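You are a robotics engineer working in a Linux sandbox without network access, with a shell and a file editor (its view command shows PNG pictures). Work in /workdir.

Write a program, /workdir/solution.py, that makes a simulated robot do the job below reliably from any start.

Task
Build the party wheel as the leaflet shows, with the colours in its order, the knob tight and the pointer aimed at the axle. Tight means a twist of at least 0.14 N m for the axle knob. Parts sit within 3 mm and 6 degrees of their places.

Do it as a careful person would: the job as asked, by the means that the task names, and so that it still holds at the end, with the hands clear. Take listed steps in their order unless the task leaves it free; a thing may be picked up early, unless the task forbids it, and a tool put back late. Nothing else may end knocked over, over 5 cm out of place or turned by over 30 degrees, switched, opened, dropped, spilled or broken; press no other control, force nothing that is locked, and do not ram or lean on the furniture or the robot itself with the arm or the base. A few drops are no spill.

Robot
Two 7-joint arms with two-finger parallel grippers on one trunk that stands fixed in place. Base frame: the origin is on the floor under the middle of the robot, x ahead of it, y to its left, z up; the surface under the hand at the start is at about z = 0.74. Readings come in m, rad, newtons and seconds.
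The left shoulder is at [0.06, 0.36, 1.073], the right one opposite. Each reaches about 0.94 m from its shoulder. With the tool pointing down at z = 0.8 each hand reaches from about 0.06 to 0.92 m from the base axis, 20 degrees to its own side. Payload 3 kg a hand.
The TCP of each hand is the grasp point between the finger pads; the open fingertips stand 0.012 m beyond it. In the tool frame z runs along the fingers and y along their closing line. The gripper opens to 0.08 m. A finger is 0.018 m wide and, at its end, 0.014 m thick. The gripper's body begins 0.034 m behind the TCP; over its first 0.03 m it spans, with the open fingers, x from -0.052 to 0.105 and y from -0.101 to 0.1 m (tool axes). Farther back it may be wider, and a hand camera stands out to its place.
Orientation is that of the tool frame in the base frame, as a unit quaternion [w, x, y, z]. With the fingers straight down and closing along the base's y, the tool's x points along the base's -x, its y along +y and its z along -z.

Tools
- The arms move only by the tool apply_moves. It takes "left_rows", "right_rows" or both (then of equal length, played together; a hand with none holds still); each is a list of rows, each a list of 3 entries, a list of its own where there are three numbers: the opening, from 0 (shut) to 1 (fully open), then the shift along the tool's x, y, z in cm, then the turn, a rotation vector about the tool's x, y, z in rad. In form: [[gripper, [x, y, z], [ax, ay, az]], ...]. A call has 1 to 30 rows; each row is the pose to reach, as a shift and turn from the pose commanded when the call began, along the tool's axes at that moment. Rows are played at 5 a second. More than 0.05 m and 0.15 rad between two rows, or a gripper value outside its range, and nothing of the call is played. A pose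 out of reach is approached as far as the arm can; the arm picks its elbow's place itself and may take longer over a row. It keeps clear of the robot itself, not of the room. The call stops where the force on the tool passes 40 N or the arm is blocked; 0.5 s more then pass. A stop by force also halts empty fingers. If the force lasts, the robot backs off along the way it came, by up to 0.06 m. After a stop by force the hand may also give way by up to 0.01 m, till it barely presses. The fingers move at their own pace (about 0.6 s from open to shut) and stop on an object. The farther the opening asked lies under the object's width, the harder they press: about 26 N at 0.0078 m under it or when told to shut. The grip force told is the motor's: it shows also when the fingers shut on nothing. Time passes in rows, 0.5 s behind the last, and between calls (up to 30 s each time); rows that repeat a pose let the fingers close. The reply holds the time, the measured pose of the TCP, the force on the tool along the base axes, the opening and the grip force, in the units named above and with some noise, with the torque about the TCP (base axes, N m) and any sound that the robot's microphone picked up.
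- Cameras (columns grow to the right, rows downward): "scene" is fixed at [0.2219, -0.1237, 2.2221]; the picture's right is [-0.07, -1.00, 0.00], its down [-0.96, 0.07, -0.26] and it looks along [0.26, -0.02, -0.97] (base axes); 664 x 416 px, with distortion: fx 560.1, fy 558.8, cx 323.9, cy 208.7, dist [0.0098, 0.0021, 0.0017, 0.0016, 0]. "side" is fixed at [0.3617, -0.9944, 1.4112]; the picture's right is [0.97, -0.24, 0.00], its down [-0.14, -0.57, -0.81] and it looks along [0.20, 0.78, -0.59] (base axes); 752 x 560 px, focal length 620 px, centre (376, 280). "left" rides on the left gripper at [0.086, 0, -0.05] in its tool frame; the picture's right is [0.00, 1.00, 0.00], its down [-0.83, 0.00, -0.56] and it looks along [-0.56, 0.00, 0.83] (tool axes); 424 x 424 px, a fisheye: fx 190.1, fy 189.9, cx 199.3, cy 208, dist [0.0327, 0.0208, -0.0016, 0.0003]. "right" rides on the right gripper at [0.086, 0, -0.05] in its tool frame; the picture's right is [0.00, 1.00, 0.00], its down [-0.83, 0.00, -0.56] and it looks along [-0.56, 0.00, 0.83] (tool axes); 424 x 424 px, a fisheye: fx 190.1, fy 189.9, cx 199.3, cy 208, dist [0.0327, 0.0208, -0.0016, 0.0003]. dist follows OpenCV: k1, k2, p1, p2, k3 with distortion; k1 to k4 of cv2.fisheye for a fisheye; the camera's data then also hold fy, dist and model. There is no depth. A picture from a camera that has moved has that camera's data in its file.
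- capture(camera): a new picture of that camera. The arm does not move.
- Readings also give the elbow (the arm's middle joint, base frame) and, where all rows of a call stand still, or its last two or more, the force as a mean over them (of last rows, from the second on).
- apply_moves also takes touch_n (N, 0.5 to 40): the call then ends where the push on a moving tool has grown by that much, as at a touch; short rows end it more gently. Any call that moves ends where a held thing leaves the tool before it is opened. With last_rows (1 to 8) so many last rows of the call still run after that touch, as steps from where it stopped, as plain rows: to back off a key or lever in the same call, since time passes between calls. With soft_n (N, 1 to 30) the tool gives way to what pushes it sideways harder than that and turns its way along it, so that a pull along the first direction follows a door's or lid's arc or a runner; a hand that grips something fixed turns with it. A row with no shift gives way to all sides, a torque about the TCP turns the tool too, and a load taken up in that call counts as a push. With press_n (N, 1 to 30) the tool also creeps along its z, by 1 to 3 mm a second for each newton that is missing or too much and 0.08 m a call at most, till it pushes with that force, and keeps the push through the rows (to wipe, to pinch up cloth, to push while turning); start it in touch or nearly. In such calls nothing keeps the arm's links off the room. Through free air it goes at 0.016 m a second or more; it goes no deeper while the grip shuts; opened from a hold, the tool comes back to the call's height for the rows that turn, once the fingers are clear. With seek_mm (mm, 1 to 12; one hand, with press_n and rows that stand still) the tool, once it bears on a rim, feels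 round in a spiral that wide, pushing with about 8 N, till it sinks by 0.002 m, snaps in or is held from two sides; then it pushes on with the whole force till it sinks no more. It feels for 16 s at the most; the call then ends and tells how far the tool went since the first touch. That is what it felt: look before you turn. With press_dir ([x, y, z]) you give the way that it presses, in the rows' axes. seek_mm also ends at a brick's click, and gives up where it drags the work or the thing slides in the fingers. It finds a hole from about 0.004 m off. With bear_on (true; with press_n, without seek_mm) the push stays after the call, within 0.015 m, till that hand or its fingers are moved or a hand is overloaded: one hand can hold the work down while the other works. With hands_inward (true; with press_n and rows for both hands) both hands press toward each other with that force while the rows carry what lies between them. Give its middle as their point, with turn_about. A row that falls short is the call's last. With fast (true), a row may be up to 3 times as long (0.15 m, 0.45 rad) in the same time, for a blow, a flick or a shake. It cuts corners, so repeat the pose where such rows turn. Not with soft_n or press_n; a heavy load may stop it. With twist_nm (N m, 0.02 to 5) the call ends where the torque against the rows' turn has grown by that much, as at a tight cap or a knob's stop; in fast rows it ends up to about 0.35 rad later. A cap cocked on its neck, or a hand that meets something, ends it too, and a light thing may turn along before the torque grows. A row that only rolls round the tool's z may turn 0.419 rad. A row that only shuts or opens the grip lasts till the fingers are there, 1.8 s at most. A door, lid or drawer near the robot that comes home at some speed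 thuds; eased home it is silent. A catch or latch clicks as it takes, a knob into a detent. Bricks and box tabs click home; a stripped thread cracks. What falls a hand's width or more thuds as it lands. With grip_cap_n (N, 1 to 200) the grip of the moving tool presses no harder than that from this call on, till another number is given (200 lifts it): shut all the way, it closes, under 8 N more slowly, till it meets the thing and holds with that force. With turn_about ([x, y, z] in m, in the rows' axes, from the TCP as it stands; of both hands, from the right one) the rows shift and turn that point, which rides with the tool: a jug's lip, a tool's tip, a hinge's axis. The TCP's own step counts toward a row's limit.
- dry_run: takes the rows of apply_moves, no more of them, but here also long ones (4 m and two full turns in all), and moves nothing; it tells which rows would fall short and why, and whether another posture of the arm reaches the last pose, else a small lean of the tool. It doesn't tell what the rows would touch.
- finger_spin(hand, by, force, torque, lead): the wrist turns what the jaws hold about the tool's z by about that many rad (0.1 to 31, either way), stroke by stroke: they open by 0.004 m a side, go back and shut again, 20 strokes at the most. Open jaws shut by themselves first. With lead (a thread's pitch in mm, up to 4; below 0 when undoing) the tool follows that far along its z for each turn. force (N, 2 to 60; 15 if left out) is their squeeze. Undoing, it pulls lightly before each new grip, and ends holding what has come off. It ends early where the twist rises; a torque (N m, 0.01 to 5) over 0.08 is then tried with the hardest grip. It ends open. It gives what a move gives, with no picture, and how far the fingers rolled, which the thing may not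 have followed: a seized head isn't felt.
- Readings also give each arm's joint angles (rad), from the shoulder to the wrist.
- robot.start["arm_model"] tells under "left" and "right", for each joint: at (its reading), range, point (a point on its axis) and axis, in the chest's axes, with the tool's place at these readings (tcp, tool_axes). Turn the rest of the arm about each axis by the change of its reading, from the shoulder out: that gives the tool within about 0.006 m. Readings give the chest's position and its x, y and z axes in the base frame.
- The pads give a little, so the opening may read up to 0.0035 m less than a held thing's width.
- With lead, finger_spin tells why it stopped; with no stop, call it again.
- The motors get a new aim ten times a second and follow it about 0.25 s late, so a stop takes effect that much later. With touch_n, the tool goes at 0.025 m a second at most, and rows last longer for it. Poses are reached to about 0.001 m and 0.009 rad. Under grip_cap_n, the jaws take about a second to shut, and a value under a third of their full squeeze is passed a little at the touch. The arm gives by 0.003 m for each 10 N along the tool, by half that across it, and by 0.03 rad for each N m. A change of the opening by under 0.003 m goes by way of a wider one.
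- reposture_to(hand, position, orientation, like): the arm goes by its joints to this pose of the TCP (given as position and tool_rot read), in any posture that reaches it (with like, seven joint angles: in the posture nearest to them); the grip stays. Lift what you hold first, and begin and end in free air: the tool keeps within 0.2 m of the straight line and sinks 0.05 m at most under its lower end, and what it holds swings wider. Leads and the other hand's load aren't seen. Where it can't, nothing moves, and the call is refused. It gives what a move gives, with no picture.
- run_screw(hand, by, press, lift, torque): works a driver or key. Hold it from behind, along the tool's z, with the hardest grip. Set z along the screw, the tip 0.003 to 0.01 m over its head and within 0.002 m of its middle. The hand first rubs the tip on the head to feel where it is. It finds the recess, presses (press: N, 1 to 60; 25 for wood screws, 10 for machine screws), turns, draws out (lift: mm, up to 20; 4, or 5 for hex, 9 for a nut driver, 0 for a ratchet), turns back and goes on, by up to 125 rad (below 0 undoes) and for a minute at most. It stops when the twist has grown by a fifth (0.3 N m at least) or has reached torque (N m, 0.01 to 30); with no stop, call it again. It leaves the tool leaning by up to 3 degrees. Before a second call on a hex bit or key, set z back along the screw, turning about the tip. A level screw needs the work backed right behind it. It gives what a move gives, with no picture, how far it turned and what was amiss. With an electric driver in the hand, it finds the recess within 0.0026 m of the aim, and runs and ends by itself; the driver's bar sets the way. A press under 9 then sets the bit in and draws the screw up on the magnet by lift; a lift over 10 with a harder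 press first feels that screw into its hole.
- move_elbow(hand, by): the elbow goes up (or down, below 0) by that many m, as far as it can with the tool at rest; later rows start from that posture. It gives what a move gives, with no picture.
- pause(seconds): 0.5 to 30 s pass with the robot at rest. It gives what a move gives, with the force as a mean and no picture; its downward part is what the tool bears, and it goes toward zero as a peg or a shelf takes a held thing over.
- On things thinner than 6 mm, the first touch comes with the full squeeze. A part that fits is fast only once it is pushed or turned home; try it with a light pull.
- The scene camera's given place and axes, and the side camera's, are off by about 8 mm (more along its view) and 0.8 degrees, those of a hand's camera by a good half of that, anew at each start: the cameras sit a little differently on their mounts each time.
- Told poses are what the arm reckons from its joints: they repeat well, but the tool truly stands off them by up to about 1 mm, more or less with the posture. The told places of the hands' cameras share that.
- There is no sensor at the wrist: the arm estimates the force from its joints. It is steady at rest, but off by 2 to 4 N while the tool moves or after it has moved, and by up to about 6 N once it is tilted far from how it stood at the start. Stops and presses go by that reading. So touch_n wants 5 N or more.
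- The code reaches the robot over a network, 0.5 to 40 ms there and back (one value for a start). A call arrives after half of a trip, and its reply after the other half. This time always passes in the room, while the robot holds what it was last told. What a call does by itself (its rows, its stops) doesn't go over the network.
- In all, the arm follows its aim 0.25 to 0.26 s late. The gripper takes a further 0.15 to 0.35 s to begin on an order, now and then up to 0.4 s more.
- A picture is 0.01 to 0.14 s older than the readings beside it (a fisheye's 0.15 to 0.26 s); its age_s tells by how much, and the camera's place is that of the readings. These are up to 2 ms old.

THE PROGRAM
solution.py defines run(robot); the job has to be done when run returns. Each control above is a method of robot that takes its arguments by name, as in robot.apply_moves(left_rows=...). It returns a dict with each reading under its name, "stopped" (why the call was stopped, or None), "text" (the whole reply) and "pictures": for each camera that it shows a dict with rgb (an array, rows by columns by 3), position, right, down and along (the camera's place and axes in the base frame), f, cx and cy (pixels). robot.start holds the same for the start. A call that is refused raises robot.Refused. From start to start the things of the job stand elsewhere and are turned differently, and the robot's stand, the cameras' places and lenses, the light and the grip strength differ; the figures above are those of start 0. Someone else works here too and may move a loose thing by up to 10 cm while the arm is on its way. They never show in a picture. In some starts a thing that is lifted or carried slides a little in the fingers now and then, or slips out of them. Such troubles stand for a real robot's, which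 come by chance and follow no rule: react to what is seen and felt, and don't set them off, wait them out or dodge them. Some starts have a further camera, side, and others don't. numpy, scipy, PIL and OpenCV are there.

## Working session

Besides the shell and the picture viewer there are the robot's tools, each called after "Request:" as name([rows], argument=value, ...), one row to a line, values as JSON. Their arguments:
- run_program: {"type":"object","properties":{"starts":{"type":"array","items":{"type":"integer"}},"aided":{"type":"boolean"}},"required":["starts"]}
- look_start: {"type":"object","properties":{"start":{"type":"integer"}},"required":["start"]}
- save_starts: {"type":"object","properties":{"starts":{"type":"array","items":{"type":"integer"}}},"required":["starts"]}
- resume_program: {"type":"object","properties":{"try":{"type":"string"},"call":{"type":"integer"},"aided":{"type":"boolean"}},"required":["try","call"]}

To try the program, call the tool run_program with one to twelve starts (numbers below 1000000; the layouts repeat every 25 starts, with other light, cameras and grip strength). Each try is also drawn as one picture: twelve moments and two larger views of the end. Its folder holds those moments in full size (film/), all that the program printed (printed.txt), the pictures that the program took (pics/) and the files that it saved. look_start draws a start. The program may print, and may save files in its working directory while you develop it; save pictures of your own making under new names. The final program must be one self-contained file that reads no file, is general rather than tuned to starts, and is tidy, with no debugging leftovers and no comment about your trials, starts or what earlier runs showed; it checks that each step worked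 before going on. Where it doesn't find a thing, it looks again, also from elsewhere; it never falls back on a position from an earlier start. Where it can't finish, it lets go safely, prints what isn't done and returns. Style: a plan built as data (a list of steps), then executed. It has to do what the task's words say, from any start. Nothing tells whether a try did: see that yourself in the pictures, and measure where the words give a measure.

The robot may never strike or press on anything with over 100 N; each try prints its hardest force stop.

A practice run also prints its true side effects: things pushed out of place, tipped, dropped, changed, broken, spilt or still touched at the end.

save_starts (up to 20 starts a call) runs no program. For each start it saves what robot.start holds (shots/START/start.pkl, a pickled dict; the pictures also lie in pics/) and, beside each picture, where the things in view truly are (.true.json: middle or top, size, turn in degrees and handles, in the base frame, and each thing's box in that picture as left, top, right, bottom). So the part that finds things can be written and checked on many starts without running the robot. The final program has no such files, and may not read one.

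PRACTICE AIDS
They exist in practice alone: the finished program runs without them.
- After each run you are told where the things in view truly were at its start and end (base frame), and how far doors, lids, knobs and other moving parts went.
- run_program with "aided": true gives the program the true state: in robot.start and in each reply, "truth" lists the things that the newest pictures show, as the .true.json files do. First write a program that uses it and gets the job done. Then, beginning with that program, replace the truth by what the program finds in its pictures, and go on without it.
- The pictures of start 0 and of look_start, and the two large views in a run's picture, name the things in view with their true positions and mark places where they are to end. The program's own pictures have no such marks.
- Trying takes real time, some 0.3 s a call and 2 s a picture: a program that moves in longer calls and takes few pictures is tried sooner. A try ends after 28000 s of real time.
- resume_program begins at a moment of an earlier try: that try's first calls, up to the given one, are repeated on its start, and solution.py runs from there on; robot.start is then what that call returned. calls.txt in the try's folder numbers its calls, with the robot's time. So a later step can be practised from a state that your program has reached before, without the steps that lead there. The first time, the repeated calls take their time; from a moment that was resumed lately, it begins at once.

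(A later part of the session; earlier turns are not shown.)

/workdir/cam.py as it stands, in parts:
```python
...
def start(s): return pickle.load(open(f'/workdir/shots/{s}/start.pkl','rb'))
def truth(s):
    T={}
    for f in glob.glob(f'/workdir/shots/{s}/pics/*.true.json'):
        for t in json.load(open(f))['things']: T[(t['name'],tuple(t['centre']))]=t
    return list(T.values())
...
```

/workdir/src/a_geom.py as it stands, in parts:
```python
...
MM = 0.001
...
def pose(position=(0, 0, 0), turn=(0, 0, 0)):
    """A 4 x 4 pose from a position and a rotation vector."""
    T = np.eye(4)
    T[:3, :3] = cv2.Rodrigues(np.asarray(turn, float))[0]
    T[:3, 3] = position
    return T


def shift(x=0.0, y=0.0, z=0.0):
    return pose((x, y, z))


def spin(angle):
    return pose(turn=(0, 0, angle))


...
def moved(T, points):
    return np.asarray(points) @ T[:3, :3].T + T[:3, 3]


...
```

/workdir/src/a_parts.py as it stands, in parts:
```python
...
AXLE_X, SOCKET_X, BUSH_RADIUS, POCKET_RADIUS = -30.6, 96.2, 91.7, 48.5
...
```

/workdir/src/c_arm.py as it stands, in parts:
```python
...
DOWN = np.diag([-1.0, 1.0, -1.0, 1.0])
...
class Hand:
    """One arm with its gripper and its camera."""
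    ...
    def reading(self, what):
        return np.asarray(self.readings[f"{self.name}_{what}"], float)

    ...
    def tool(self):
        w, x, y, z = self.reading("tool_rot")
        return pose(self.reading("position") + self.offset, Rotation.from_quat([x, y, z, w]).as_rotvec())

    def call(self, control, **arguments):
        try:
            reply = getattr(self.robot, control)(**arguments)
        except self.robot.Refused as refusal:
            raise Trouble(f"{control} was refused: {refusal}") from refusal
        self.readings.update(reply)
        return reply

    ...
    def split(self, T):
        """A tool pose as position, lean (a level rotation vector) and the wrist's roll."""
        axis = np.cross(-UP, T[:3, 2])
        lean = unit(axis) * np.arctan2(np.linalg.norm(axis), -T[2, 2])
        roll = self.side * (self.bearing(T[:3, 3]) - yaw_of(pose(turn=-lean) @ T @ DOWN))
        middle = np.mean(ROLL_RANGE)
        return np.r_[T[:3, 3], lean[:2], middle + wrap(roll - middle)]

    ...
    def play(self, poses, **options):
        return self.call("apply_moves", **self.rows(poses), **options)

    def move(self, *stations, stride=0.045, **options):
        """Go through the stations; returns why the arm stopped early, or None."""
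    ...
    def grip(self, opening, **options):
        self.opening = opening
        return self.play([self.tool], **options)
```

```bash
cd /workdir && cat src/b_view.py src/c_arm.py; cat mk.sh; cat x1.py
```

```text
# ---------------------------------------------------------------- pictures

TINTS = np.array([[0.33, 0.34, 0.33], [1.0, -1.0, 0.0], [0.0, 0.8, -0.8]], np.float32)


def sample(image, pixels):
    """The image's values at an array of (column, row) places."""
    flat = np.asarray(pixels, np.float32).reshape(-1, 2)
    padded = np.resize(flat, (max(1, -(-len(flat) // 1024)), 1024, 2))
    values = cv2.remap(image, padded, None, cv2.INTER_LINEAR, borderMode=cv2.BORDER_REPLICATE)
    return values.reshape(-1, *image.shape[2:])[:len(flat)].reshape(pixels.shape[:-1] + image.shape[2:])


class View:
    """A hand camera's picture. `tool` is the hand's pose, `mount` the camera's pose on the hand."""

    def __init__(self, picture, width, mount):
        told = np.eye(4)
        told[:3] = np.array([picture[k] for k in ("right", "down", "along", "position")]).T
        told[:3, :3] = Rotation.from_matrix(told[:3, :3]).as_matrix()
        self.tool, self.mount, self.width = told @ inv(NOMINAL_MOUNT), mount, width
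        self.focus = np.array([picture["f"], picture.get("fy", picture["f"])])
        self.centre = np.array([picture["cx"], picture["cy"]])
        self.bend = np.r_[np.asarray(picture.get("dist", np.zeros(4)))[3::-1], 1.0]
        self.rgb = np.asarray(picture["rgb"], np.float32)
        tints = cv2.GaussianBlur(self.rgb @ TINTS.T, (0, 0), 0.6)
        self.slopes = [cv2.Sobel(tints, -1, dx, 1 - dx, scale=1 / 8) for dx in (1, 0)]
        across, down = self.slopes
        self.tensor = np.dstack([(across * across).sum(2), (across * down).sum(2), (down * down).sum(2)])
        self.grain = float(np.sqrt(np.median((self.tensor[..., 0] + self.tensor[..., 2])[40:260, 80:320])))

    @property
    def camera(self):
        return self.tool @ self.mount

    def lens(self, points):
        """The pixels of points that are given in the camera's frame."""
        aside = np.hypot(points[..., 0], points[..., 1]) + 1e-12
        angle = np.minimum(np.arctan2(aside, points[..., 2]), 1.5)
        return self.centre + self.focus * points[..., :2] * (angle * np.polyval(self.bend, angle ** 2) / aside)[..., None]

    def pixels(self, points):
        return self.lens(moved(inv(self.camera), points))

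    def covers(self, points):
        """Which points of the camera's frame are in the lens's field, clear of the hand's body."""
        rays = unit(points)
        return (rays[..., 2] > 0.55) & (rays[..., 1] < 0.74 * rays[..., 2])

    def fingers(self):
        """The two fingers with their poses in the base frame."""
        return [(FINGER, self.tool @ T) for T in finger_poses(self.width)]


class Sight:
    """The edges of a model as they should show in a view; `T` leads from the model to the camera."""

    def __init__(self, view, model, T, screens=(), most=250):
        self.view = view
        eye = inv(T)[:3, 3]
        points, tangents, weight = model.outline(eye, most)
        seen = view.covers(moved(T, points))
        for screen, S in screens:
            into = inv(S) @ T
            seen &= ~screen.hides(moved(into, points), moved(into, eye))
        self.share = seen.mean() if len(seen) else 0.0
        self.points, self.tangents, self.weight = points[seen], tangents[seen], weight[seen]

    def lines(self, T):
        """The pixels of the edge points and the edges' normals there."""
        at = self.view.lens(moved(T, self.points))
        way = unit(self.view.lens(moved(T, self.points + 0.1 * MM * self.tangents)) - at)
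        return at, way[:, ::-1] * (1, -1)

    def support(self, at, normals):
        """How well edges at these pixels agree with the picture: 0 for not at all, 1 at best."""
        xx, xy, yy = np.moveaxis(sample(self.view.tensor, at), -1, 0)
        across = np.maximum(0, xx * normals[:, 0] ** 2 + 2 * xy * normals[:, 0] * normals[:, 1] + yy * normals[:, 1] ** 2)
        lengthwise = np.maximum(0, xx + yy - across)
        agreement = (np.sqrt(across) - np.sqrt(lengthwise)) / (np.sqrt(xx + yy) + 2 * self.view.grain + 1)
        return agreement @ self.weight / (self.weight.sum() + 1e-9)

    def match(self, T, reach):
        """For each edge point, the nearby edge of the picture: its pixel, normal and weight."""
        at, normals = self.lines(T)
        steps = np.arange(-reach - 0.5, reach + 0.51, 0.5)
        slope = 0
        for aside in (-0.8, 0, 0.8):
            places = (at + aside * normals[:, ::-1] * (1, -1))[:, None] + steps[:, None] * normals[:, None]
            slope = slope + sum(sample(s, places) * normals[:, None, k, None] for k, s in enumerate(self.view.slopes))
        power = np.linalg.norm(slope, axis=2) / 3
        before, peak, after = power[:, :-2], power[:, 1:-1], power[:, 2:]
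        merit = peak * ((peak >= before) & (peak > after)) * np.exp(-(steps[1:-1] / reach) ** 2)
        best = np.arange(len(at)), merit.argmax(1)
        rows, k = best
        low, high = power[rows, np.maximum(k - 1, 0)], power[rows, np.minimum(k + 3, len(steps) - 1)]
        centre = (before[best] - after[best] + 2 * (low - high)) / 10
        curve = (2 * (low + high) - before[best] - after[best] - 2 * peak[best]) / 7
        offset = steps[k + 1] + 0.5 * np.clip(centre / np.minimum(curve, -1e-3), -1, 1)
        strength = merit[best] ** 2 / (merit[best] ** 2 + (3 * self.view.grain + 1) ** 2)
        return at + offset[:, None] * normals, normals, self.weight * strength


def adjust(scene, spread, reaches=(4, 2.5, 1.5, 1.5)):
    """Fit numbers x (zero give or take `spread`) so that the models' edges meet the pictures' edges.

    scene(x) lists (view, model, pose in the camera, screens). Returns x and each entry's support.
    """
    spread = np.asarray(spread, float)
    x = np.zeros(len(spread))
    for reach in reaches:
        entries = scene(x)
        sights = [Sight(*entry) for entry in entries]
        matches = [s.match(entry[2], reach) for s, entry in zip(sights, entries)]
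        weight = np.concatenate([m[2] for m in matches])

        def misses(y):
            return np.concatenate([((s.view.lens(moved(entry[2], s.points)) - at) * normals).sum(1)
                                   for s, entry, (at, normals, _) in zip(sights, scene(y), matches)])

        miss = misses(x)
        J = np.array([(misses(x + d) - miss) / 1e-3 for d in np.diag(spread) * 1e-3]).T
        step = np.zeros(len(x))
        for _ in range(6):
            W = J.T * weight / (1 + ((miss + J @ step) / (0.25 * reach)) ** 2)
            step = -np.linalg.solve(W @ J + np.eye(len(x)), W @ miss + x / spread)
        x = x + step * spread
    return x, [s.support(*s.lines(entry[2])) for s, entry in zip(sights, scene(x))]


def search(view, model, poses, screens=()):
    """The support that the picture gives to the model in each of these nearby poses."""
    to_camera = inv(view.camera)
    first = to_camera @ poses[0]
    sight = Sight(view, model, first, screens, most=120)
    if len(sight.points) < 8:
        return np.zeros(len(poses))
    T = to_camera @ np.asarray(poses)
    points = sight.points @ T[:, :3, :3].transpose(0, 2, 1) + T[:, None, :3, 3]
    return sight.support(view.lens(points), sight.lines(first)[1])


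# ---------------------------------------------------------------- the arms

DOWN = np.diag([-1.0, 1.0, -1.0, 1.0])
FULL_WIDTH = 0.08
ARM_LENGTH, WRIST_OFFSET, WRIST_TO_TOOL = 0.7194, 0.088, 0.207
ROLL_RANGE = (-1.8, 3.35)


class Trouble(Exception):
    """A step did not go as it should."""


class Hand:
    """One arm with its gripper and its camera."""

    def __init__(self, robot, readings, name):
        self.robot, self.readings, self.name = robot, readings, name
        self.side = 1 if name == "left" else -1
        chest = np.asarray(robot.start["chest position"])
        self.shoulder = chest + robot.start["arm_model"][name]["point"][0]
        self.mount = NOMINAL_MOUNT
        self.offset = np.zeros(3)
        self.opening = FULL_WIDTH

    def reading(self, what):
        return np.asarray(self.readings[f"{self.name}_{what}"], float)

    @property
    def width(self):
        return float(self.reading("width"))

    @property
    def tool(self):
        w, x, y, z = self.reading("tool_rot")
        return pose(self.reading("position") + self.offset, Rotation.from_quat([x, y, z, w]).as_rotvec())

    def call(self, control, **arguments):
        try:
            reply = getattr(self.robot, control)(**arguments)
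        except self.robot.Refused as refusal:
            raise Trouble(f"{control} was refused: {refusal}") from refusal
        self.readings.update(reply)
        return reply

    def look(self):
        picture = self.call("capture", camera=self.name)["pictures"][self.name]
        view = View(picture, self.width, self.mount)
        self.offset = view.tool[:3, 3] - self.reading("position")
        return view

    def bearing(self, position):
        return np.arctan2(position[1] - self.shoulder[1], position[0] - self.shoulder[0])

    def split(self, T):
        """A tool pose as position, lean (a level rotation vector) and the wrist's roll."""
        axis = np.cross(-UP, T[:3, 2])
        lean = unit(axis) * np.arctan2(np.linalg.norm(axis), -T[2, 2])
        roll = self.side * (self.bearing(T[:3, 3]) - yaw_of(pose(turn=-lean) @ T @ DOWN))
        middle = np.mean(ROLL_RANGE)
        return np.r_[T[:3, 3], lean[:2], middle + wrap(roll - middle)]

    def join(self, q):
        return pose(q[:3], (q[3], q[4], 0)) @ spin(self.bearing(q) - self.side * q[5]) @ DOWN

    def slack(self, T):
        """How much farther the arm could stretch in this pose; negative where it can't get there."""
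        if not ROLL_RANGE[0] < self.split(T)[5] < ROLL_RANGE[1]:
            return -1.0
        reach = T[:3, 3] - WRIST_TO_TOOL * T[:3, 2] - self.shoulder
        lengthwise = reach @ T[:3, 2]
        sideways = np.linalg.norm(reach - lengthwise * T[:3, 2]) - WRIST_OFFSET
        return ARM_LENGTH - float(np.hypot(lengthwise, sideways))

    def route(self, stations, stride=0.045, start=None):
        """Poses a row apart that lead through the stations, without winding up the wrist."""
        here, poses = self.split(self.tool if start is None else start), []
        for station in stations:
            there = self.split(station)
            turn = np.linalg.norm(there[3:5] - here[3:5]) + abs(
                self.bearing(there) - self.bearing(here) - self.side * (there[5] - here[5]))
            count = int(max(np.linalg.norm(there[:3] - here[:3]) / stride, turn / 0.125)) + 1
            poses += [self.join(here + (there - here) * (k + 1) / count) for k in range(count)]
            here = there
        return poses

    def rows(self, poses):
        steps = [inv(self.tool) @ T for T in poses]
        return {f"{self.name}_rows": [[self.opening / FULL_WIDTH, (100 * S[:3, 3]).tolist(), turn_of(S).tolist()]
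                                      for S in steps]}

    def play(self, poses, **options):
        return self.call("apply_moves", **self.rows(poses), **options)

    def move(self, *stations, stride=0.045, **options):
        """Go through the stations; returns why the arm stopped early, or None."""
        poses = self.route(stations, stride)
        calls = -(-len(poses) // 22)
        for part in np.array_split(np.array(poses), calls):
            stopped = self.play(part, **options)["stopped"]
            if stopped:
                return stopped
        return None

    def grip(self, opening, **options):
        self.opening = opening
        return self.play([self.tool], **options)
#!/bin/bash
# build solution.py from the parts, plus an optional test harness
cd /workdir; cat src/[a-w]_*.py $1 > solution.py

def run(robot):
    np.set_printoptions(suppress=True,precision=4,linewidth=200)
    rd=dict(robot.start); L,R=Hand(robot,rd,'left'),Hand(robot,rd,'right')
    R.move(shift(.35,-.55,1.0)@DOWN)
    h=L
    h.move(shift(.42,.45,.9)@DOWN)
    for k in range(4):
        h.play([h.tool]); print('settle',h.reading('position'))
    for d in (.0003,.0003,.0003,.0003,-.0003,-.0003,-.0003,-.0003,.001,-.001):
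        h.play([shift(d)@h.tool]); print('step',d,h.reading('position'))
    r=robot.dry_run(**h.rows(h.route([shift(.95,.3,.8)@DOWN],0.2))); print(r)
    r=robot.dry_run(**h.rows(h.route([shift(.6,.3,.8)@DOWN],0.2))); print(r)
    h.grip(0.02)
    for sgn in (1,-1):
        for lean in ((0,15,22,30,45,60,75,90) if sgn>0 else (20,30,45,60,75,88)):
            # lean about the x axis so that the hand stays over the free strip
            T=pose((.37,.25,.9),(-np.radians(lean),0,0))@spin(-sgn*np.pi/2)@DOWN
            s=h.move(T)
            s=s or h.move(shift(z=-.07 if lean>45 else -.1)@T)
            s2=h.move(shift(z=-.17)@T,touch_n=6)
            print('lean',sgn,lean,'x up',h.tool[2,0].round(2),'z',h.reading('position'),s,s2,h.reading('contact_force'),h.reading('joint angles'))
            if lean==0: print(rd['text'])
            if lean in (45,90,88): robot.capture(camera='side')
            h.move(T)
        h.move(shift(.42,.3,.95)@DOWN)
```

```bash
cd /workdir && cat dev.py cam.py
```

```text
import numpy as np, cv2, pickle, glob
from PIL import Image
np.set_printoptions(suppress=True,linewidth=200,precision=3)
for f in sorted(glob.glob('/workdir/src/[a-w]_*.py')): exec(compile(open(f).read(),f,'exec'))
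from cam import load, start, truth
def draw(view,items,box=None,k=4,pad=18):
    """items: (model, T_cam, screens)"""
    P=[Sight(view,m,T,sc,most=400).lines(T)[0] for m,T,sc in items]
    A=np.concatenate(P)
    if box is None:
        if not len(A): A=np.array([[200,200.]])
        c=(A.min(0)+A.max(0))/2; r=(A.max(0)-A.min(0)).max()/2+pad
        box=(c[0]-r,c[1]-r,2*r)
    S=k if k>20 else int(box[2]*k); s=S/box[2]
    M=np.array([[s,0,-box[0]*s],[0,s,-box[1]*s]])
    im=cv2.warpAffine(np.clip(view.rgb*1.25,0,255).astype(np.uint8),M,(S,S),flags=cv2.INTER_CUBIC)
    for p in A:
        q=(p-box[:2])*s; cv2.circle(im,(int(round(q[0]*8)),int(round(q[1]*8))),6,(0,255,255),-1,cv2.LINE_AA,3)
    return im
def sheet(ims,name,cols=4,labels=None):
    h=max(i.shape[0] for i in ims); w=max(i.shape[1] for i in ims)
    W=np.zeros((h*((len(ims)+cols-1)//cols),w*cols,3),np.uint8)
    for i,im in enumerate(ims):
        im=np.ascontiguousarray(im)
        if labels: cv2.putText(im,str(labels[i]),(4,16),0,0.5,(255,255,0),1,cv2.LINE_AA)
        W[(i//cols)*h:(i//cols)*h+im.shape[0],(i%cols)*w:(i%cols)*w+im.shape[1]]=im
    Image.fromarray(W).save(name)
def topview(view,T,half,res):
    g=np.arange(-half,half,res); X,Y=np.meshgrid(g,-g)
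    P=moved(T,np.dstack([X,Y,0*X])*MM)
    uv=view.pixels(P).astype(np.float32)
    return np.clip(cv2.remap(view.rgb,uv,None,cv2.INTER_CUBIC)*1.25,0,255).astype(np.uint8)
def grid(im,half,res,step=10):
    im=im.copy(); o=im.copy()
    for v in np.arange(-(half//step)*step,half,step):
        p=int(round((v+half)/res)); c=(255,255,255) if v else (255,0,0)
        cv2.line(o,(p,0),(p,len(im)),c,1); cv2.line(o,(0,p),(len(im),p),c,1)
    return cv2.addWeighted(im,0.75,o,0.25,0)
def coarse(view,model,T,r=10,yaws=(0,),step=1.0,screens=()):
    best=(-1,T)
    g=np.arange(-r,r+.1,step)*MM
    for a in yaws:
        P=[T@spin(a)]+[shift(x,y)@T@spin(a) for x in g for y in g]
        s=search(view,model,P,screens)
        if s.max()>best[0]: best=(s.max(),P[s.argmax()])
    return best
def aff(t,s):
    A=np.diag([*s,1.0]); A[:3,3]=np.array(t)*MM; return A
def rounded(l,w,h,r,at=(0,0),z0=0,**k):
    pts=[]
    for a in np.radians([0,22.5,45,67.5,90]):
        for z in (z0+h-r+r*np.sin(a),z0+r-r*np.sin(a)):
            for c in oblong(l-2*r,w-2*r,at):
                for b in np.radians([0,30,60,90]): pts.append([*(c+np.sign(c-at)*r*np.cos(a)*np.array([np.cos(b),np.sin(b)])),z])
    return Solid(np.round(pts,6),**k)
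def line_only(line):
    m=Model([prism(oblong(.01,.01),-50,-49.99,weight=0)],[line]); return m
def shape_fit(V,T0,pieces,mount_free=False,reaches=(4,3,2,1.5,1.5),pose_spread=(3,3,0.001,.05),mount0=None):
    """pieces: name -> (model, [placements], spread of tx,ty,tz,sx,sy,sz (sy<0: tied to sx)), scale about z=0 of model"""
    names=list(pieces); sp=[*(np.array(pose_spread[:3])*MM),pose_spread[3]]+([.005]*3+[.008]*3 if mount_free else [1e-9]*6)
    for n in names: sp+=[max(abs(v),1e-9) for v in pieces[n][2]]
    m0=V[0].mount if mount0 is None else mount0
    def parts(x):
        T=shift(*x[:3])@T0@spin(x[3]); out=[]
        for k,n in enumerate(names):
            y=x[10+6*k:16+6*k].copy()
            if pieces[n][2][4]<0: y[4]=y[3]
            for P in pieces[n][1]: out.append((pieces[n][0],T@P@aff(y[:3],1+y[3:])))
        return T,out
    def scene(x):
        M=m0@pose(x[4:7],x[7:10]); T,out=parts(x); E=[]
        for v in V:
            C=inv(v.tool@M); W=[(m,C@A) for m,A in out]
            F=[(FINGER,inv(M)@f) for f in finger_poses(v.width)] if 'FINGER' in globals() else []
            E+=[(v,m,A,[w for w in W if w[1] is not A]+F) for m,A in W]
        return E
    x,s=adjust(scene,sp,reaches)
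    T,out=parts(x); M=m0@pose(x[4:7],x[7:10])
    print('pose',(T[:3,3]*1000).round(2),np.degrees(yaw_of(T)).round(2),'mount',((inv(NOMINAL_MOUNT)@M)[:3,3]*1000).round(2),np.degrees(turn_of(inv(NOMINAL_MOUNT)@M)).round(3),'support',np.mean(s).round(3))
    for k,n in enumerate(names):
        y=x[10+6*k:16+6*k].copy()
        if pieces[n][2][4]<0: y[4]=y[3]
        m=pieces[n][0]; pts=m.points[m.rim_weight>0] if m.solids[0].weight==0 else m.corners
        c=moved(pieces[n][1][0]@aff(y[:3],1+y[3:]),pts)*1000
        print('  ',n,'min',c.min(0).round(2),'max',c.max(0).round(2),'size',(c.max(0)-c.min(0)).round(2),'mid',((c.max(0)+c.min(0))/2).round(2))
    E=scene(x); n=len(out)
    return T,M,[[(e[1],e[2],e[3]) for e in E[i*n:(i+1)*n]] for i in range(len(V))]
import numpy as np, cv2, pickle, json, glob
def project(c,P):
    P=np.asarray(P,float); d=P-np.asarray(c['position'])
    x=d@np.asarray(c['right']); y=d@np.asarray(c['down']); z=d@np.asarray(c['along'])
    f=c['f']; fy=c.get('fy',f); m=c.get('model')
    if m=='fisheye':
        r=np.hypot(x,y)+1e-12; th=np.arctan2(r,z); k=c['dist']; t2=th*th
        td=th*(1+t2*(k[0]+t2*(k[1]+t2*(k[2]+t2*k[3]))))
        u=x/r*td; v=y/r*td
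    else:
        u=x/z; v=y/z
        if m=='radial':
            k1,k2,p1,p2,k3=c['dist']; r2=u*u+v*v; s=1+r2*(k1+r2*(k2+r2*k3))
            u,v=u*s+2*p1*u*v+p2*(r2+2*u*u), v*s+p1*(r2+2*v*v)+2*p2*u*v
    return np.stack([c['cx']+f*u,c['cy']+fy*v],-1)
def ortho(c,x0,x1,y0,y1,z,res):
    xs=np.arange(x1,x0,-res); ys=np.arange(y1,y0,-res)
    X,Y=np.meshgrid(xs,ys,indexing='ij')
    uv=project(c,np.stack([X,Y,np.full_like(X,z)],-1)).astype(np.float32)
    return cv2.remap(c['rgb'],uv[...,0],uv[...,1],cv2.INTER_CUBIC)
def start(s): return pickle.load(open(f'/workdir/shots/{s}/start.pkl','rb'))
def truth(s):
    T={}
    for f in glob.glob(f'/workdir/shots/{s}/pics/*.true.json'):
        for t in json.load(open(f))['things']: T[(t['name'],tuple(t['centre']))]=t
    return list(T.values())
def load(run):
    L=pickle.load(open(glob.glob(f'/workdir/runs/{run:03d}_*/log.pkl')[0],'rb'))
    for p in L:
        if 'left' in p:
            p['pose_left']=p.pop('left'); p['pose_right']=p.pop('right'); p['right']=np.cross(p['down'],p['along'])
    return L
```

View /workdir/start0/pics/000_side.png

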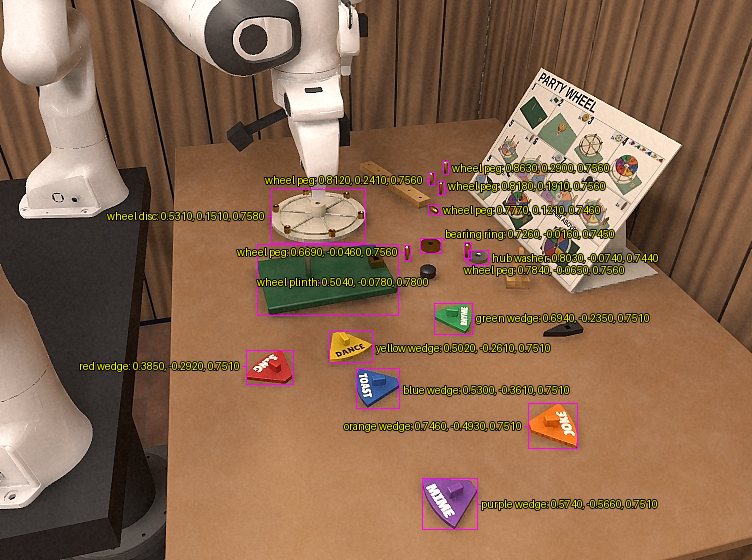

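```bash
cd /workdir && ls runs/* | head -80; ls v | head -80; cat t6.py | head -60; python -c "
from dev import *
for t in truth(10): print(t)
s=start(10); print(s.keys()); print({k:(v.keys()) for k,v in s['pictures'].items()})
"
```

```text
runs/003_start0:
calls.txt
film
film.png
log.pkl
pics
printed.txt
solution.py

runs/004_start0:
calls.txt
film
film.png
log.pkl
pics
printed.txt
solution.py

runs/005_start10:
calls.txt
film
film.png
log.pkl
pics
printed.txt
solution.py

runs/006_start23:
calls.txt
film
film.png
pics
printed.txt
solution.py
a.png
b.png
leaf.png
or0.png
or12.png
sc0.png
sc12.png
sc18.png
sc24.png
sc6.png
side.png
sides.png
from dev import *
L=load(5)
ML,MR,TD=pickle.load(open('m10b.pkl','rb'))
MR=shift(z=-.0023)@MR
Wd={24:.04,25:.016,26:0,41:.04,42:.016,43:0}
V=[View(p,Wd.get(i,0.08),ML if p['cam']=='left' else MR) for i,p in enumerate(L)]
for M,idx in((ML,(33,34,41,42)),(MR,(12,11,24,25))):
    def scene(x): return [(V[i],FINGER,inv(shift(*x)@M)@f,()) for i in idx for f in finger_poses(V[i].width)]
    x,s=adjust(scene,[.003]*3); print('finger says',x*1000,np.mean(s))
I=np.eye(4); ims=[]
def go(name,idx,T0,P,yaws=(0,),show=2,**k):
    print(name)
    m=Model([s for n in P for s in P[n][0].solids if s.weight])
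    T0=coarse(V[idx[0]],m,T0,8,np.radians(yaws))[1]
    T,M,E=shape_fit([V[i] for i in idx],T0,P,**k)
    ims.extend(draw(V[idx[i]],E[i],k=384,pad=8) for i in range(show)); return T
P={'board':(Model([rounded(230,150,18,3)],spacing=2),[I],[0,0,0,.01,.01,.1]),'sock':(Model([prism(oblong(24,24,(96,0)),18,32,creases=1)]),[I],[3,1,0,.1,-1,.1]),'hole':(line_only(level(oblong(10.3,10.3),0)),[shift(.096,0,.032)],[3,1,3,.1,-1,0]),
 'axle':(Model([lathe([(4.9,18),(4.9,72)],at=(-30,0))]),[I],[3,1,0,.05,-1,.1]),'stud':(Model([lathe([(3,72),(3,81)],at=(-30,0))]),[I],[3,1,0,.05,-1,.02])}
go('plinth',[5,7,0,1,2,3,4,6,8],pose((0.48337,-0.14475,0.74),(0,0,np.radians(164.5))),P)
arc=[(79*np.cos(a),79*np.sin(a)) for a in np.linspace(-1,1,9)*np.radians(28)]
w=np.array(arc+[(18,7.8),(18,-7.8)])-(48.5,0)
go('wedge',[9,11,12,10],pose((0.496,-0.453,0.74),(0,0,np.pi)),{'w':(Model([prism(w,0,6)]),[I],[0,0,0,.03,.03,.3]),'tab':(Model([prism(oblong(18,9,(-2,0)),6,22,creases=1)]),[I],[2,0,0,.1,.1,.1])},range(-4,5),show=3,reaches=(2,1.5,1.5))
p=np.array([(-22,9),(-22,-9),(8,9),(8,-9),(42,0)])
go('pointer',[17,18,19,20],pose((0.782,-0.232,0.74),(0,0,0)),{'p':(Model([prism(p,0,8,creases=.3)]),[I],[2,0,0,.05,.1,.3]),'h':(line_only(level(oblong(8.4,8.4),0)),[shift(z=.008)],[0,0,2,.1,-1,0])},range(110,130),show=4)
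go('post',[13,14,15,16],pose((0.655,-0.2145,0.74),(0,0,0)),{'b':(Model([prism(oblong(40,40),0,17,creases=1)]),[I],[0,0,0,.05,-1,.2]),'p':(Model([prism(oblong(16,16),17,63,creases=1)]),[I],[0.3,0.3,0,.05,-1,.05]),'t':(Model([prism(oblong(8,8),63,75,creases=1)]),[I],[0.3,0.3,0,.1,-1,.03])},range(-4,12,2),show=3)
go('knob',[22,21,23],pose((0.73,-0.09,0.74),(0,0,0)),{'k':(Model([lathe([(15,0),(15,16),(11,18.3),(5,20)],creases=0.5)]),[I],[0,0,0,.1,-1,.2])},show=2)
go('ring',[22,21,16],pose((0.661,-0.105,0.74),(0,0,0)),{'h':(Model([lathe([(20,0),(20,10)],creases=1)]),[I],[0,0,0,.1,-1,.2]),'s':(line_only(level(circle(5.2),0)),[shift(z=.010)],[0,0,2,.1,-1,0])},show=0)
sheet(ims,'v/a.png',5)
{'name': 'wheel plinth', 'centre': [0.484, -0.144, 0.78], 'size': [0.231, 0.15, 0.081], 'yaw': 165.0, 'tilt': 0, 'foot_top_z': [0.74, 0.821], 'box': [7, 85, 87, 199]}
{'name': 'bearing ring', 'centre': [0.661, -0.105, 0.745], 'size': [0.04, 0.04, 0.01], 'yaw': -73.0, 'tilt': 0, 'foot_top_z': [0.74, 0.75], 'box': [71, 203, 84, 216]}
{'name': 'wheel disc', 'centre': [0.567, 0.254, 0.758], 'size': [0.2, 0.2, 0.036], 'yaw': -44.0, 'tilt': 0, 'foot_top_z': [0.74, 0.776], 'box': [161, 131, 251, 213]}
{'name': 'red wedge', 'centre': [0.496, -0.453, 0.751], 'size': [0.076, 0.062, 0.022], 'yaw': -91.0, 'tilt': 0, 'foot_top_z': [0.74, 0.762], 'box': [-24, 154, -7, 178]}
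{'name': 'wheel peg', 'centre': [0.83, 0.212, 0.756], 'size': [0.012, 0.012, 0.033], 'yaw': -113.0, 'tilt': 0, 'foot_top_z': [0.74, 0.773]}
{'name': 'yellow wedge', 'centre': [0.607, -0.304, 0.751], 'size': [0.076, 0.062, 0.022], 'yaw': -11.0, 'tilt': 0, 'foot_top_z': [0.74, 0.762], 'box': [15, 182, 33, 204]}
{'name': 'wheel peg', 'centre': [0.837, 0.417, 0.756], 'size': [0.012, 0.012, 0.033], 'yaw': 97.0, 'tilt': 0, 'foot_top_z': [0.74, 0.773]}
{'name': 'blue wedge', 'centre': [0.624, -0.403, 0.751], 'size': [0.076, 0.062, 0.022], 'yaw': -16.0, 'tilt': 0, 'foot_top_z': [0.74, 0.762], 'box': [1, 188, 17, 207]}
{'name': 'wheel peg', 'centre': [0.799, -0.073, 0.756], 'size': [0.012, 0.012, 0.033], 'yaw': -59.0, 'tilt': 0, 'foot_top_z': [0.74, 0.773]}
{'name': 'orange wedge', 'centre': [0.501, -0.301, 0.751], 'size': [0.076, 0.062, 0.022], 'yaw': 9.0, 'tilt': 0, 'foot_top_z': [0.74, 0.762], 'box': [0, 149, 21, 178]}
{'name': 'wheel peg', 'centre': [0.734, -0.001, 0.756], 'size': [0.012, 0.012, 0.033], 'yaw': -93.0, 'tilt': 0, 'foot_top_z': [0.74, 0.773]}
{'name': 'green wedge', 'centre': [0.734, -0.371, 0.751], 'size': [0.076, 0.062, 0.022], 'yaw': -2.0, 'tilt': 0, 'foot_top_z': [0.74, 0.762], 'box': [19, 216, 36, 234]}
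{'name': 'wheel peg', 'centre': [0.914, 0.206, 0.756], 'size': [0.012, 0.012, 0.033], 'yaw': -27.0, 'tilt': 0, 'foot_top_z': [0.74, 0.773]}
{'name': 'purple wedge', 'centre': [0.832, -0.519, 0.751], 'size': [0.076, 0.062, 0.022], 'yaw': -135.0, 'tilt': 0, 'foot_top_z': [0.74, 0.762], 'box': [10, 234, 25, 249]}
{'name': 'wheel peg', 'centre': [0.62, 0.087, 0.756], 'size': [0.012, 0.012, 0.033], 'yaw': -17.0, 'tilt': 0, 'foot_top_z': [0.74, 0.773]}
{'name': 'hub washer', 'centre': [0.543, 0.049, 0.744], 'size': [0.038, 0.038, 0.008], 'yaw': 48.0, 'tilt': 0, 'foot_top_z': [0.74, 0.748], 'box': [109, 158, 126, 175]}
dict_keys(['stopped', 'text', 'time', 'left_position', 'left_tool_rot', 'left_contact_force', 'left_torque', 'left_width', 'left_grip_force', 'left_joint angles', 'left_elbow', 'right_position', 'right_tool_rot', 'right_contact_force', 'right_torque', 'right_width', 'right_grip_force', 'right_joint angles', 'right_elbow', 'chest position', 'chest axes', 'pictures', 'arm_model'])
{'scene': dict_keys(['position', 'right', 'down', 'along', 'f', 'cx', 'cy', 'fy', 'dist', 'model', 'age_s', 'rgb']), 'right': dict_keys(['position', 'right', 'down', 'along', 'f', 'cx', 'cy', 'fy', 'dist', 'model', 'age_s', 'rgb']), 'left': dict_keys(['position', 'right', 'down', 'along', 'f', 'cx', 'cy', 'fy', 'dist', 'model', 'age_s', 'rgb']), 'side': dict_keys(['position', 'right', 'down', 'along', 'f', 'cx', 'cy', 'age_s', 'rgb'])}
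```

```bash
cd /workdir && cat > xh.py <<'EOF'

import pickle
np.set_printoptions(suppress=True,precision=4,linewidth=200)
LOG=[]
def say(h,label,r=None):
    r=r or h.readings
    lines=r['text'].split('\n')
    extra=[l for l in lines if not l.startswith(('left_','right_','chest','time','stops so far','left joints','right joints'))]
    print(label,'t',r['time'],'p',h.reading('position'),'F',h.reading('contact_force'),'M',h.reading('torque'),'w',h.width,'g',h.reading('grip_force'),extra)
def shot(h,tag):
    r=h.call('capture',camera=h.name); p=dict(r['pictures'][h.name]); p.update(cam=h.name,width=h.width,tag=tag,truth=r.get('truth'),tool=h.tool); LOG.append(p)
    pickle.dump(LOG,open('log.pkl','wb')); return r
def tr(r,*names):
    for t in r.get('truth',[]):
        if any(n in t['name'] for n in names): print('   truth',t['name'],t['centre'],t['yaw'],t['tilt'],t['foot_top_z'])
def at(x,y,z,yaw=0): return shift(x,y,z)@spin(np.radians(yaw))@DOWN
EOF
cat > x2.py <<'EOF'

def run(robot):
    rd=dict(robot.start); L,R=Hand(robot,rd,'left'),Hand(robot,rd,'right')
    P=pose((0.4834,-0.1448,0.74),(0,0,np.radians(164.5))); ax=moved(P,[AXLE_X*MM,0,0])
    L.move(at(.35,.45,1.0))
    h=R
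    h.opening=0.06
    h.move(at(.6608,-.1056,.9),at(.6608,-.1056,.775)); h.move(at(.6608,-.1056,.7548),stride=0.01); say(h,'at ring')
    h.grip(0); say(h,'gripped'); 
    h.move(at(.6608,-.1056,.86)); say(h,'lifted'); tr(shot(h,'ring held'),'ring')
    h.move(at(ax[0],ax[1],.86)); h.move(at(ax[0],ax[1],.74+.0148+.086)); say(h,'above'); tr(shot(h,'ring above'),'ring')
    h.move(at(ax[0]+.0015,ax[1],.74+.0148+.076),stride=0.004); say(h,'on stud'); tr(shot(h,'ring stud'),'ring')
    h.play([h.tool]*5,press_n=6,seek_mm=4); say(h,'seek'); tr(shot(h,'ring seek'),'ring','plinth')
    T=h.tool.copy(); T[2,3]=.74+.0148+.036
    h.move(T,stride=0.004,touch_n=6); say(h,'down'); tr(shot(h,'ring down'),'ring','plinth')
    h.grip(0.06); say(h,'open'); 
    T[2,3]=.88; h.move(T); tr(shot(h,'ring left'),'ring','plinth')
    robot.capture(camera='side')
    R.move(at(.35,-.55,1.0))
    h=L; h.opening=0.06
    D=(0.5672,0.2542)
    h.move(at(*D,.9,-43.7),at(*D,.79,-43.7)); h.move(at(*D,.768,-43.7),stride=.01); say(h,'at disc')
    h.grip(0); say(h,'gripped'); h.move(at(*D,.87,-43.7)); h.call('pause',seconds=0.5); say(h,'lifted'); tr(shot(h,'disc held'),'disc')
    h.move(at(ax[0],ax[1],.87,-75.5)); h.move(at(ax[0],ax[1],.768+.086,-75.5)); say(h,'above'); tr(shot(h,'disc above'),'disc')
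    h.move(at(ax[0],ax[1],.768+.076,-75.5),stride=0.004); say(h,'on stud')
    h.play([h.tool]*5,press_n=6,seek_mm=4); say(h,'seek'); tr(shot(h,'disc seek'),'disc','plinth')
    T=h.tool.copy(); T[2,3]=.768+.026
    h.move(T,stride=0.004,touch_n=8); say(h,'down'); tr(shot(h,'disc down'),'disc','plinth','ring')
    h.grip(0.06); T[2,3]=.9; h.move(T); tr(shot(h,'disc left'),'disc','plinth')
    robot.capture(camera='side')
EOF
cat xh.py x2.py > xx.py && ./mk.sh xx.py
```

```text
(no output)
```

Request:
run_program(starts=[10], aided=true)

```text
start 10: the program ran to its end; ended at 60 s after 38 calls; force stops 0; side effects: none; picture: runs/007_start10/film.png
truly, at the start (base frame, m): wheel plinth middle [0.484, -0.144, 0.78], turned 165.0 degrees; bearing ring middle [0.661, -0.105, 0.745], turned -73.0 degrees; wheel disc middle [0.567, 0.254, 0.758], turned -44.0 degrees; red wedge middle [0.496, -0.453, 0.751], turned -91.0 degrees; wheel peg middle [0.83, 0.212, 0.756], turned -113.0 degrees; yellow wedge middle [0.607, -0.304, 0.751], turned -11.0 degrees; wheel peg middle [0.837, 0.417, 0.756], turned 97.0 degrees; blue wedge middle [0.624, -0.403, 0.751], turned -16.0 degrees; wheel peg middle [0.799, -0.073, 0.756], turned -59.0 degrees; orange wedge middle [0.501, -0.301, 0.751], turned 9.0 degrees; wheel peg middle [0.734, -0.001, 0.756], turned -93.0 degrees; green wedge middle [0.734, -0.371, 0.751], turned -2.0 degrees; wheel peg middle [0.914, 0.206, 0.756], turned -27.0 degrees; purple wedge middle [0.832, -0.519, 0.751], turned -135.0 degrees; wheel peg middle [0.62, 0.087, 0.756], turned -17.0 degrees; hub washer middle [0.543, 0.049, 0.744], turned 48.0 degrees
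truly, at the end (base frame, m): wheel plinth middle [0.482, -0.143, 0.78], turned 165.0 degrees; wheel disc middle [0.511, -0.15, 0.786], turned -75.0 degrees; red wedge middle [0.496, -0.453, 0.751], turned -91.0 degrees; wheel peg middle [0.83, 0.212, 0.756], turned -113.0 degrees; yellow wedge middle [0.607, -0.304, 0.751], turned -11.0 degrees; wheel peg middle [0.837, 0.417, 0.756], turned 97.0 degrees; blue wedge middle [0.624, -0.403, 0.751], turned -16.0 degrees; wheel peg middle [0.799, -0.073, 0.756], turned -59.0 degrees; orange wedge middle [0.501, -0.301, 0.751], turned 9.0 degrees; wheel peg middle [0.734, -0.001, 0.756], turned -93.0 degrees; green wedge middle [0.734, -0.371, 0.751], turned -2.0 degrees; wheel peg middle [0.914, 0.206, 0.756], turned -27.0 degrees; purple wedge middle [0.832, -0.519, 0.751], turned -135.0 degrees; wheel peg middle [0.62, 0.087, 0.756], turned -17.0 degrees; hub washer middle [0.543, 0.049, 0.744], turned 48.0 degrees; pointer post middle [0.655, -0.214, 0.78], turned -86.0 degrees
 g 30.0 []
   truth bearing ring [0.513, -0.152, 0.831] -73.0 0 [0.826, 0.836]
on stud t 11.4 p [ 0.5147 -0.1536  0.8309] F [ 1.1  1.1 -0.3] M [-0.13  0.22  0.12] w 0.0386 g 30.0 []
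   truth bearing ring [0.515, -0.153, 0.821] -73.0 0 [0.816, 0.826]
seek t 17.1 p [ 0.5132 -0.1527  0.7866] F [-0.3  0.3  0.5] M [-0.05 -0.1   0.37] w 0.0383 g 29.4 ['the right tool went since the first touch: [-0.0008, 0.0001, -0.0388]', 'stopped in row 5 (right hand): it sank and bears again, or is held from two sides; the commanded pose is now the measured one']
   truth wheel plinth [0.484, -0.144, 0.78] 165.0 0 [0.74, 0.821]
   truth bearing ring [0.514, -0.153, 0.777] -74.0 3 [0.77, 0.783]
down t 18.1 p [ 0.513  -0.1529  0.7905] F [-0.1  0.3 -1. ] M [-0.19 -0.17  0.01] w 0.0383 g 30.1 []
   truth wheel plinth [0.484, -0.144, 0.78] 165.0 0 [0.74, 0.821]
   truth bearing ring [0.513, -0.153, 0.781] -74.0 3 [0.774, 0.787]
open t 19.3 p [ 0.5131 -0.1529  0.7906] F [-0.1  0.3 -0.3] M [-0.01 -0.05  0.12] w 0.0603 g 0.1 []
   truth wheel plinth [0.484, -0.144, 0.78] 165.0 0 [0.74, 0.821]
   truth bearing ring [0.513, -0.153, 0.763] -74.0 0 [0.758, 0.768]
at disc t 26.7 p [0.5676 0.2544 0.7681] F [-0.3  0.4  1.5] M [-0.06  0.07  0.12] w 0.06 g 0.1 []
gripped t 28.3 p [0.5676 0.2545 0.7682] F [-1.5  0.3  1.4] M [-0.4   0.22  0.07] w 0.0319 g 30.1 []
lifted t 30.5 p [0.5676 0.2545 0.8701] F [ 0.   1.5 -3.3] M [-0.07  0.02  0.06] w 0.0319 g 29.8 []
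   truth wheel disc [0.568, 0.254, 0.86] -43.0 0 [0.841, 0.878]
above t 33.8 p [ 0.5126 -0.1539  0.8543] F [ 1.3  0.4 -0.6] M [0.05 0.22 0.08] w 0.0319 g 30.1 []
   truth wheel disc [0.513, -0.154, 0.844] -75.0 0 [0.825, 0.863]
on stud t 35.0 p [ 0.5133 -0.152   0.8431] F [ 2.1  0.4 -2.2] M [-0.06  0.23 -0.03] w 0.0319 g 30.4 []
seek t 55.9 p [ 0.5109 -0.1504  0.7958] F [-2.6 -0.4  3.8] M [0.1  0.   0.05] w 0.0319 g 30.5 ['the left tool went since the first touch: [-0.0028, 0.0021, 0.0]']
   truth wheel plinth [0.482, -0.143, 0.78] 165.0 0 [0.74, 0.821]
   truth wheel disc [0.511, -0.151, 0.786] -75.0 0 [0.768, 0.804]
down t 56.7 p [ 0.5109 -0.1504  0.7958] F [-3.6  0.2  5.7] M [0.17 0.   0.06] w 0.0319 g 30.0 []
   truth wheel plinth [0.482, -0.143, 0.78] 165.0 0 [0.74, 0.821]
   truth bearing ring [0.511, -0.151, 0.763] -73.0 0 [0.758, 0.768]
   truth wheel disc [0.511, -0.151, 0.786] -75.0 0 [0.768, 0.804]
   truth wheel plinth [0.482, -0.143, 0.78] 165.0 0 [0.74, 0.821]
   truth wheel disc [0.511, -0.15, 0.786] -75.0 0 [0.768, 0.804]
```

```bash
cd /workdir; head -8 runs/007_start10/printed.txt; cat runs/007_start10/calls.txt | cut -c1-200
```

```text
at ring t 5.2 p [ 0.6613 -0.1052  0.7545] F [-0.3  1.4  1. ] M [-0.11  0.01  0.22] w 0.06 g 0.1 []
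gripped t 6.8 p [ 0.6609 -0.1055  0.7549] F [0.1 1.6 0.1] M [-0.12  0.03  0.16] w 0.0386 g 30.0 []
lifted t 8.1 p [ 0.6613 -0.1063  0.8603] F [-0.8  1.3  0.2] M [-0.09  0.02  0.23] w 0.0386 g 29.7 []
   truth bearing ring [0.662, -0.106, 0.85] -73.0 0 [0.845, 0.855]
above t 10.2 p [ 0.5129 -0.1524  0.8412] F [-0.7  1.  -0.1] M [-0.22 -0.34  0.23] w 0.0386 g 30.0 []
   truth bearing ring [0.513, -0.152, 0.831] -73.0 0 [0.826, 0.836]
on stud t 11.4 p [ 0.5147 -0.1536  0.8309] F [ 1.1  1.1 -0.3] M [-0.13  0.22  0.12] w 0.0386 g 30.0 []
   truth bearing ring [0.515, -0.153, 0.821] -73.0 0 [0.816, 0.826]
1 1.9 s apply_moves
2 4.2 s apply_moves
3 5.2 s apply_moves
4 6.8 s apply_moves
5 8.1 s apply_moves
6 8.1 s capture
7 9.5 s apply_moves
8 10.2 s apply_moves
9 10.2 s capture
10 11.4 s apply_moves
11 11.4 s capture
12 17.1 s apply_moves
13 17.2 s capture
14 18.1 s apply_moves
15 18.1 s capture
16 19.3 s apply_moves
17 20.4 s apply_moves
18 20.4 s capture
19 20.4 s capture
20 23.0 s apply_moves
21 25.5 s apply_moves
22 26.7 s apply_moves
23 28.3 s apply_moves
24 29.4 s apply_moves
25 30.5 s pause
26 30.5 s capture
27 33.0 s apply_moves
28 33.8 s apply_moves
29 33.8 s capture
30 35.0 s apply_moves
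31 55.9 s apply_moves
32 55.9 s capture
33 56.7 s apply_moves
34 56.7 s capture
35 58.3 s apply_moves
36 59.4 s apply_moves
37 59.4 s capture
38 59.5 s capture
```

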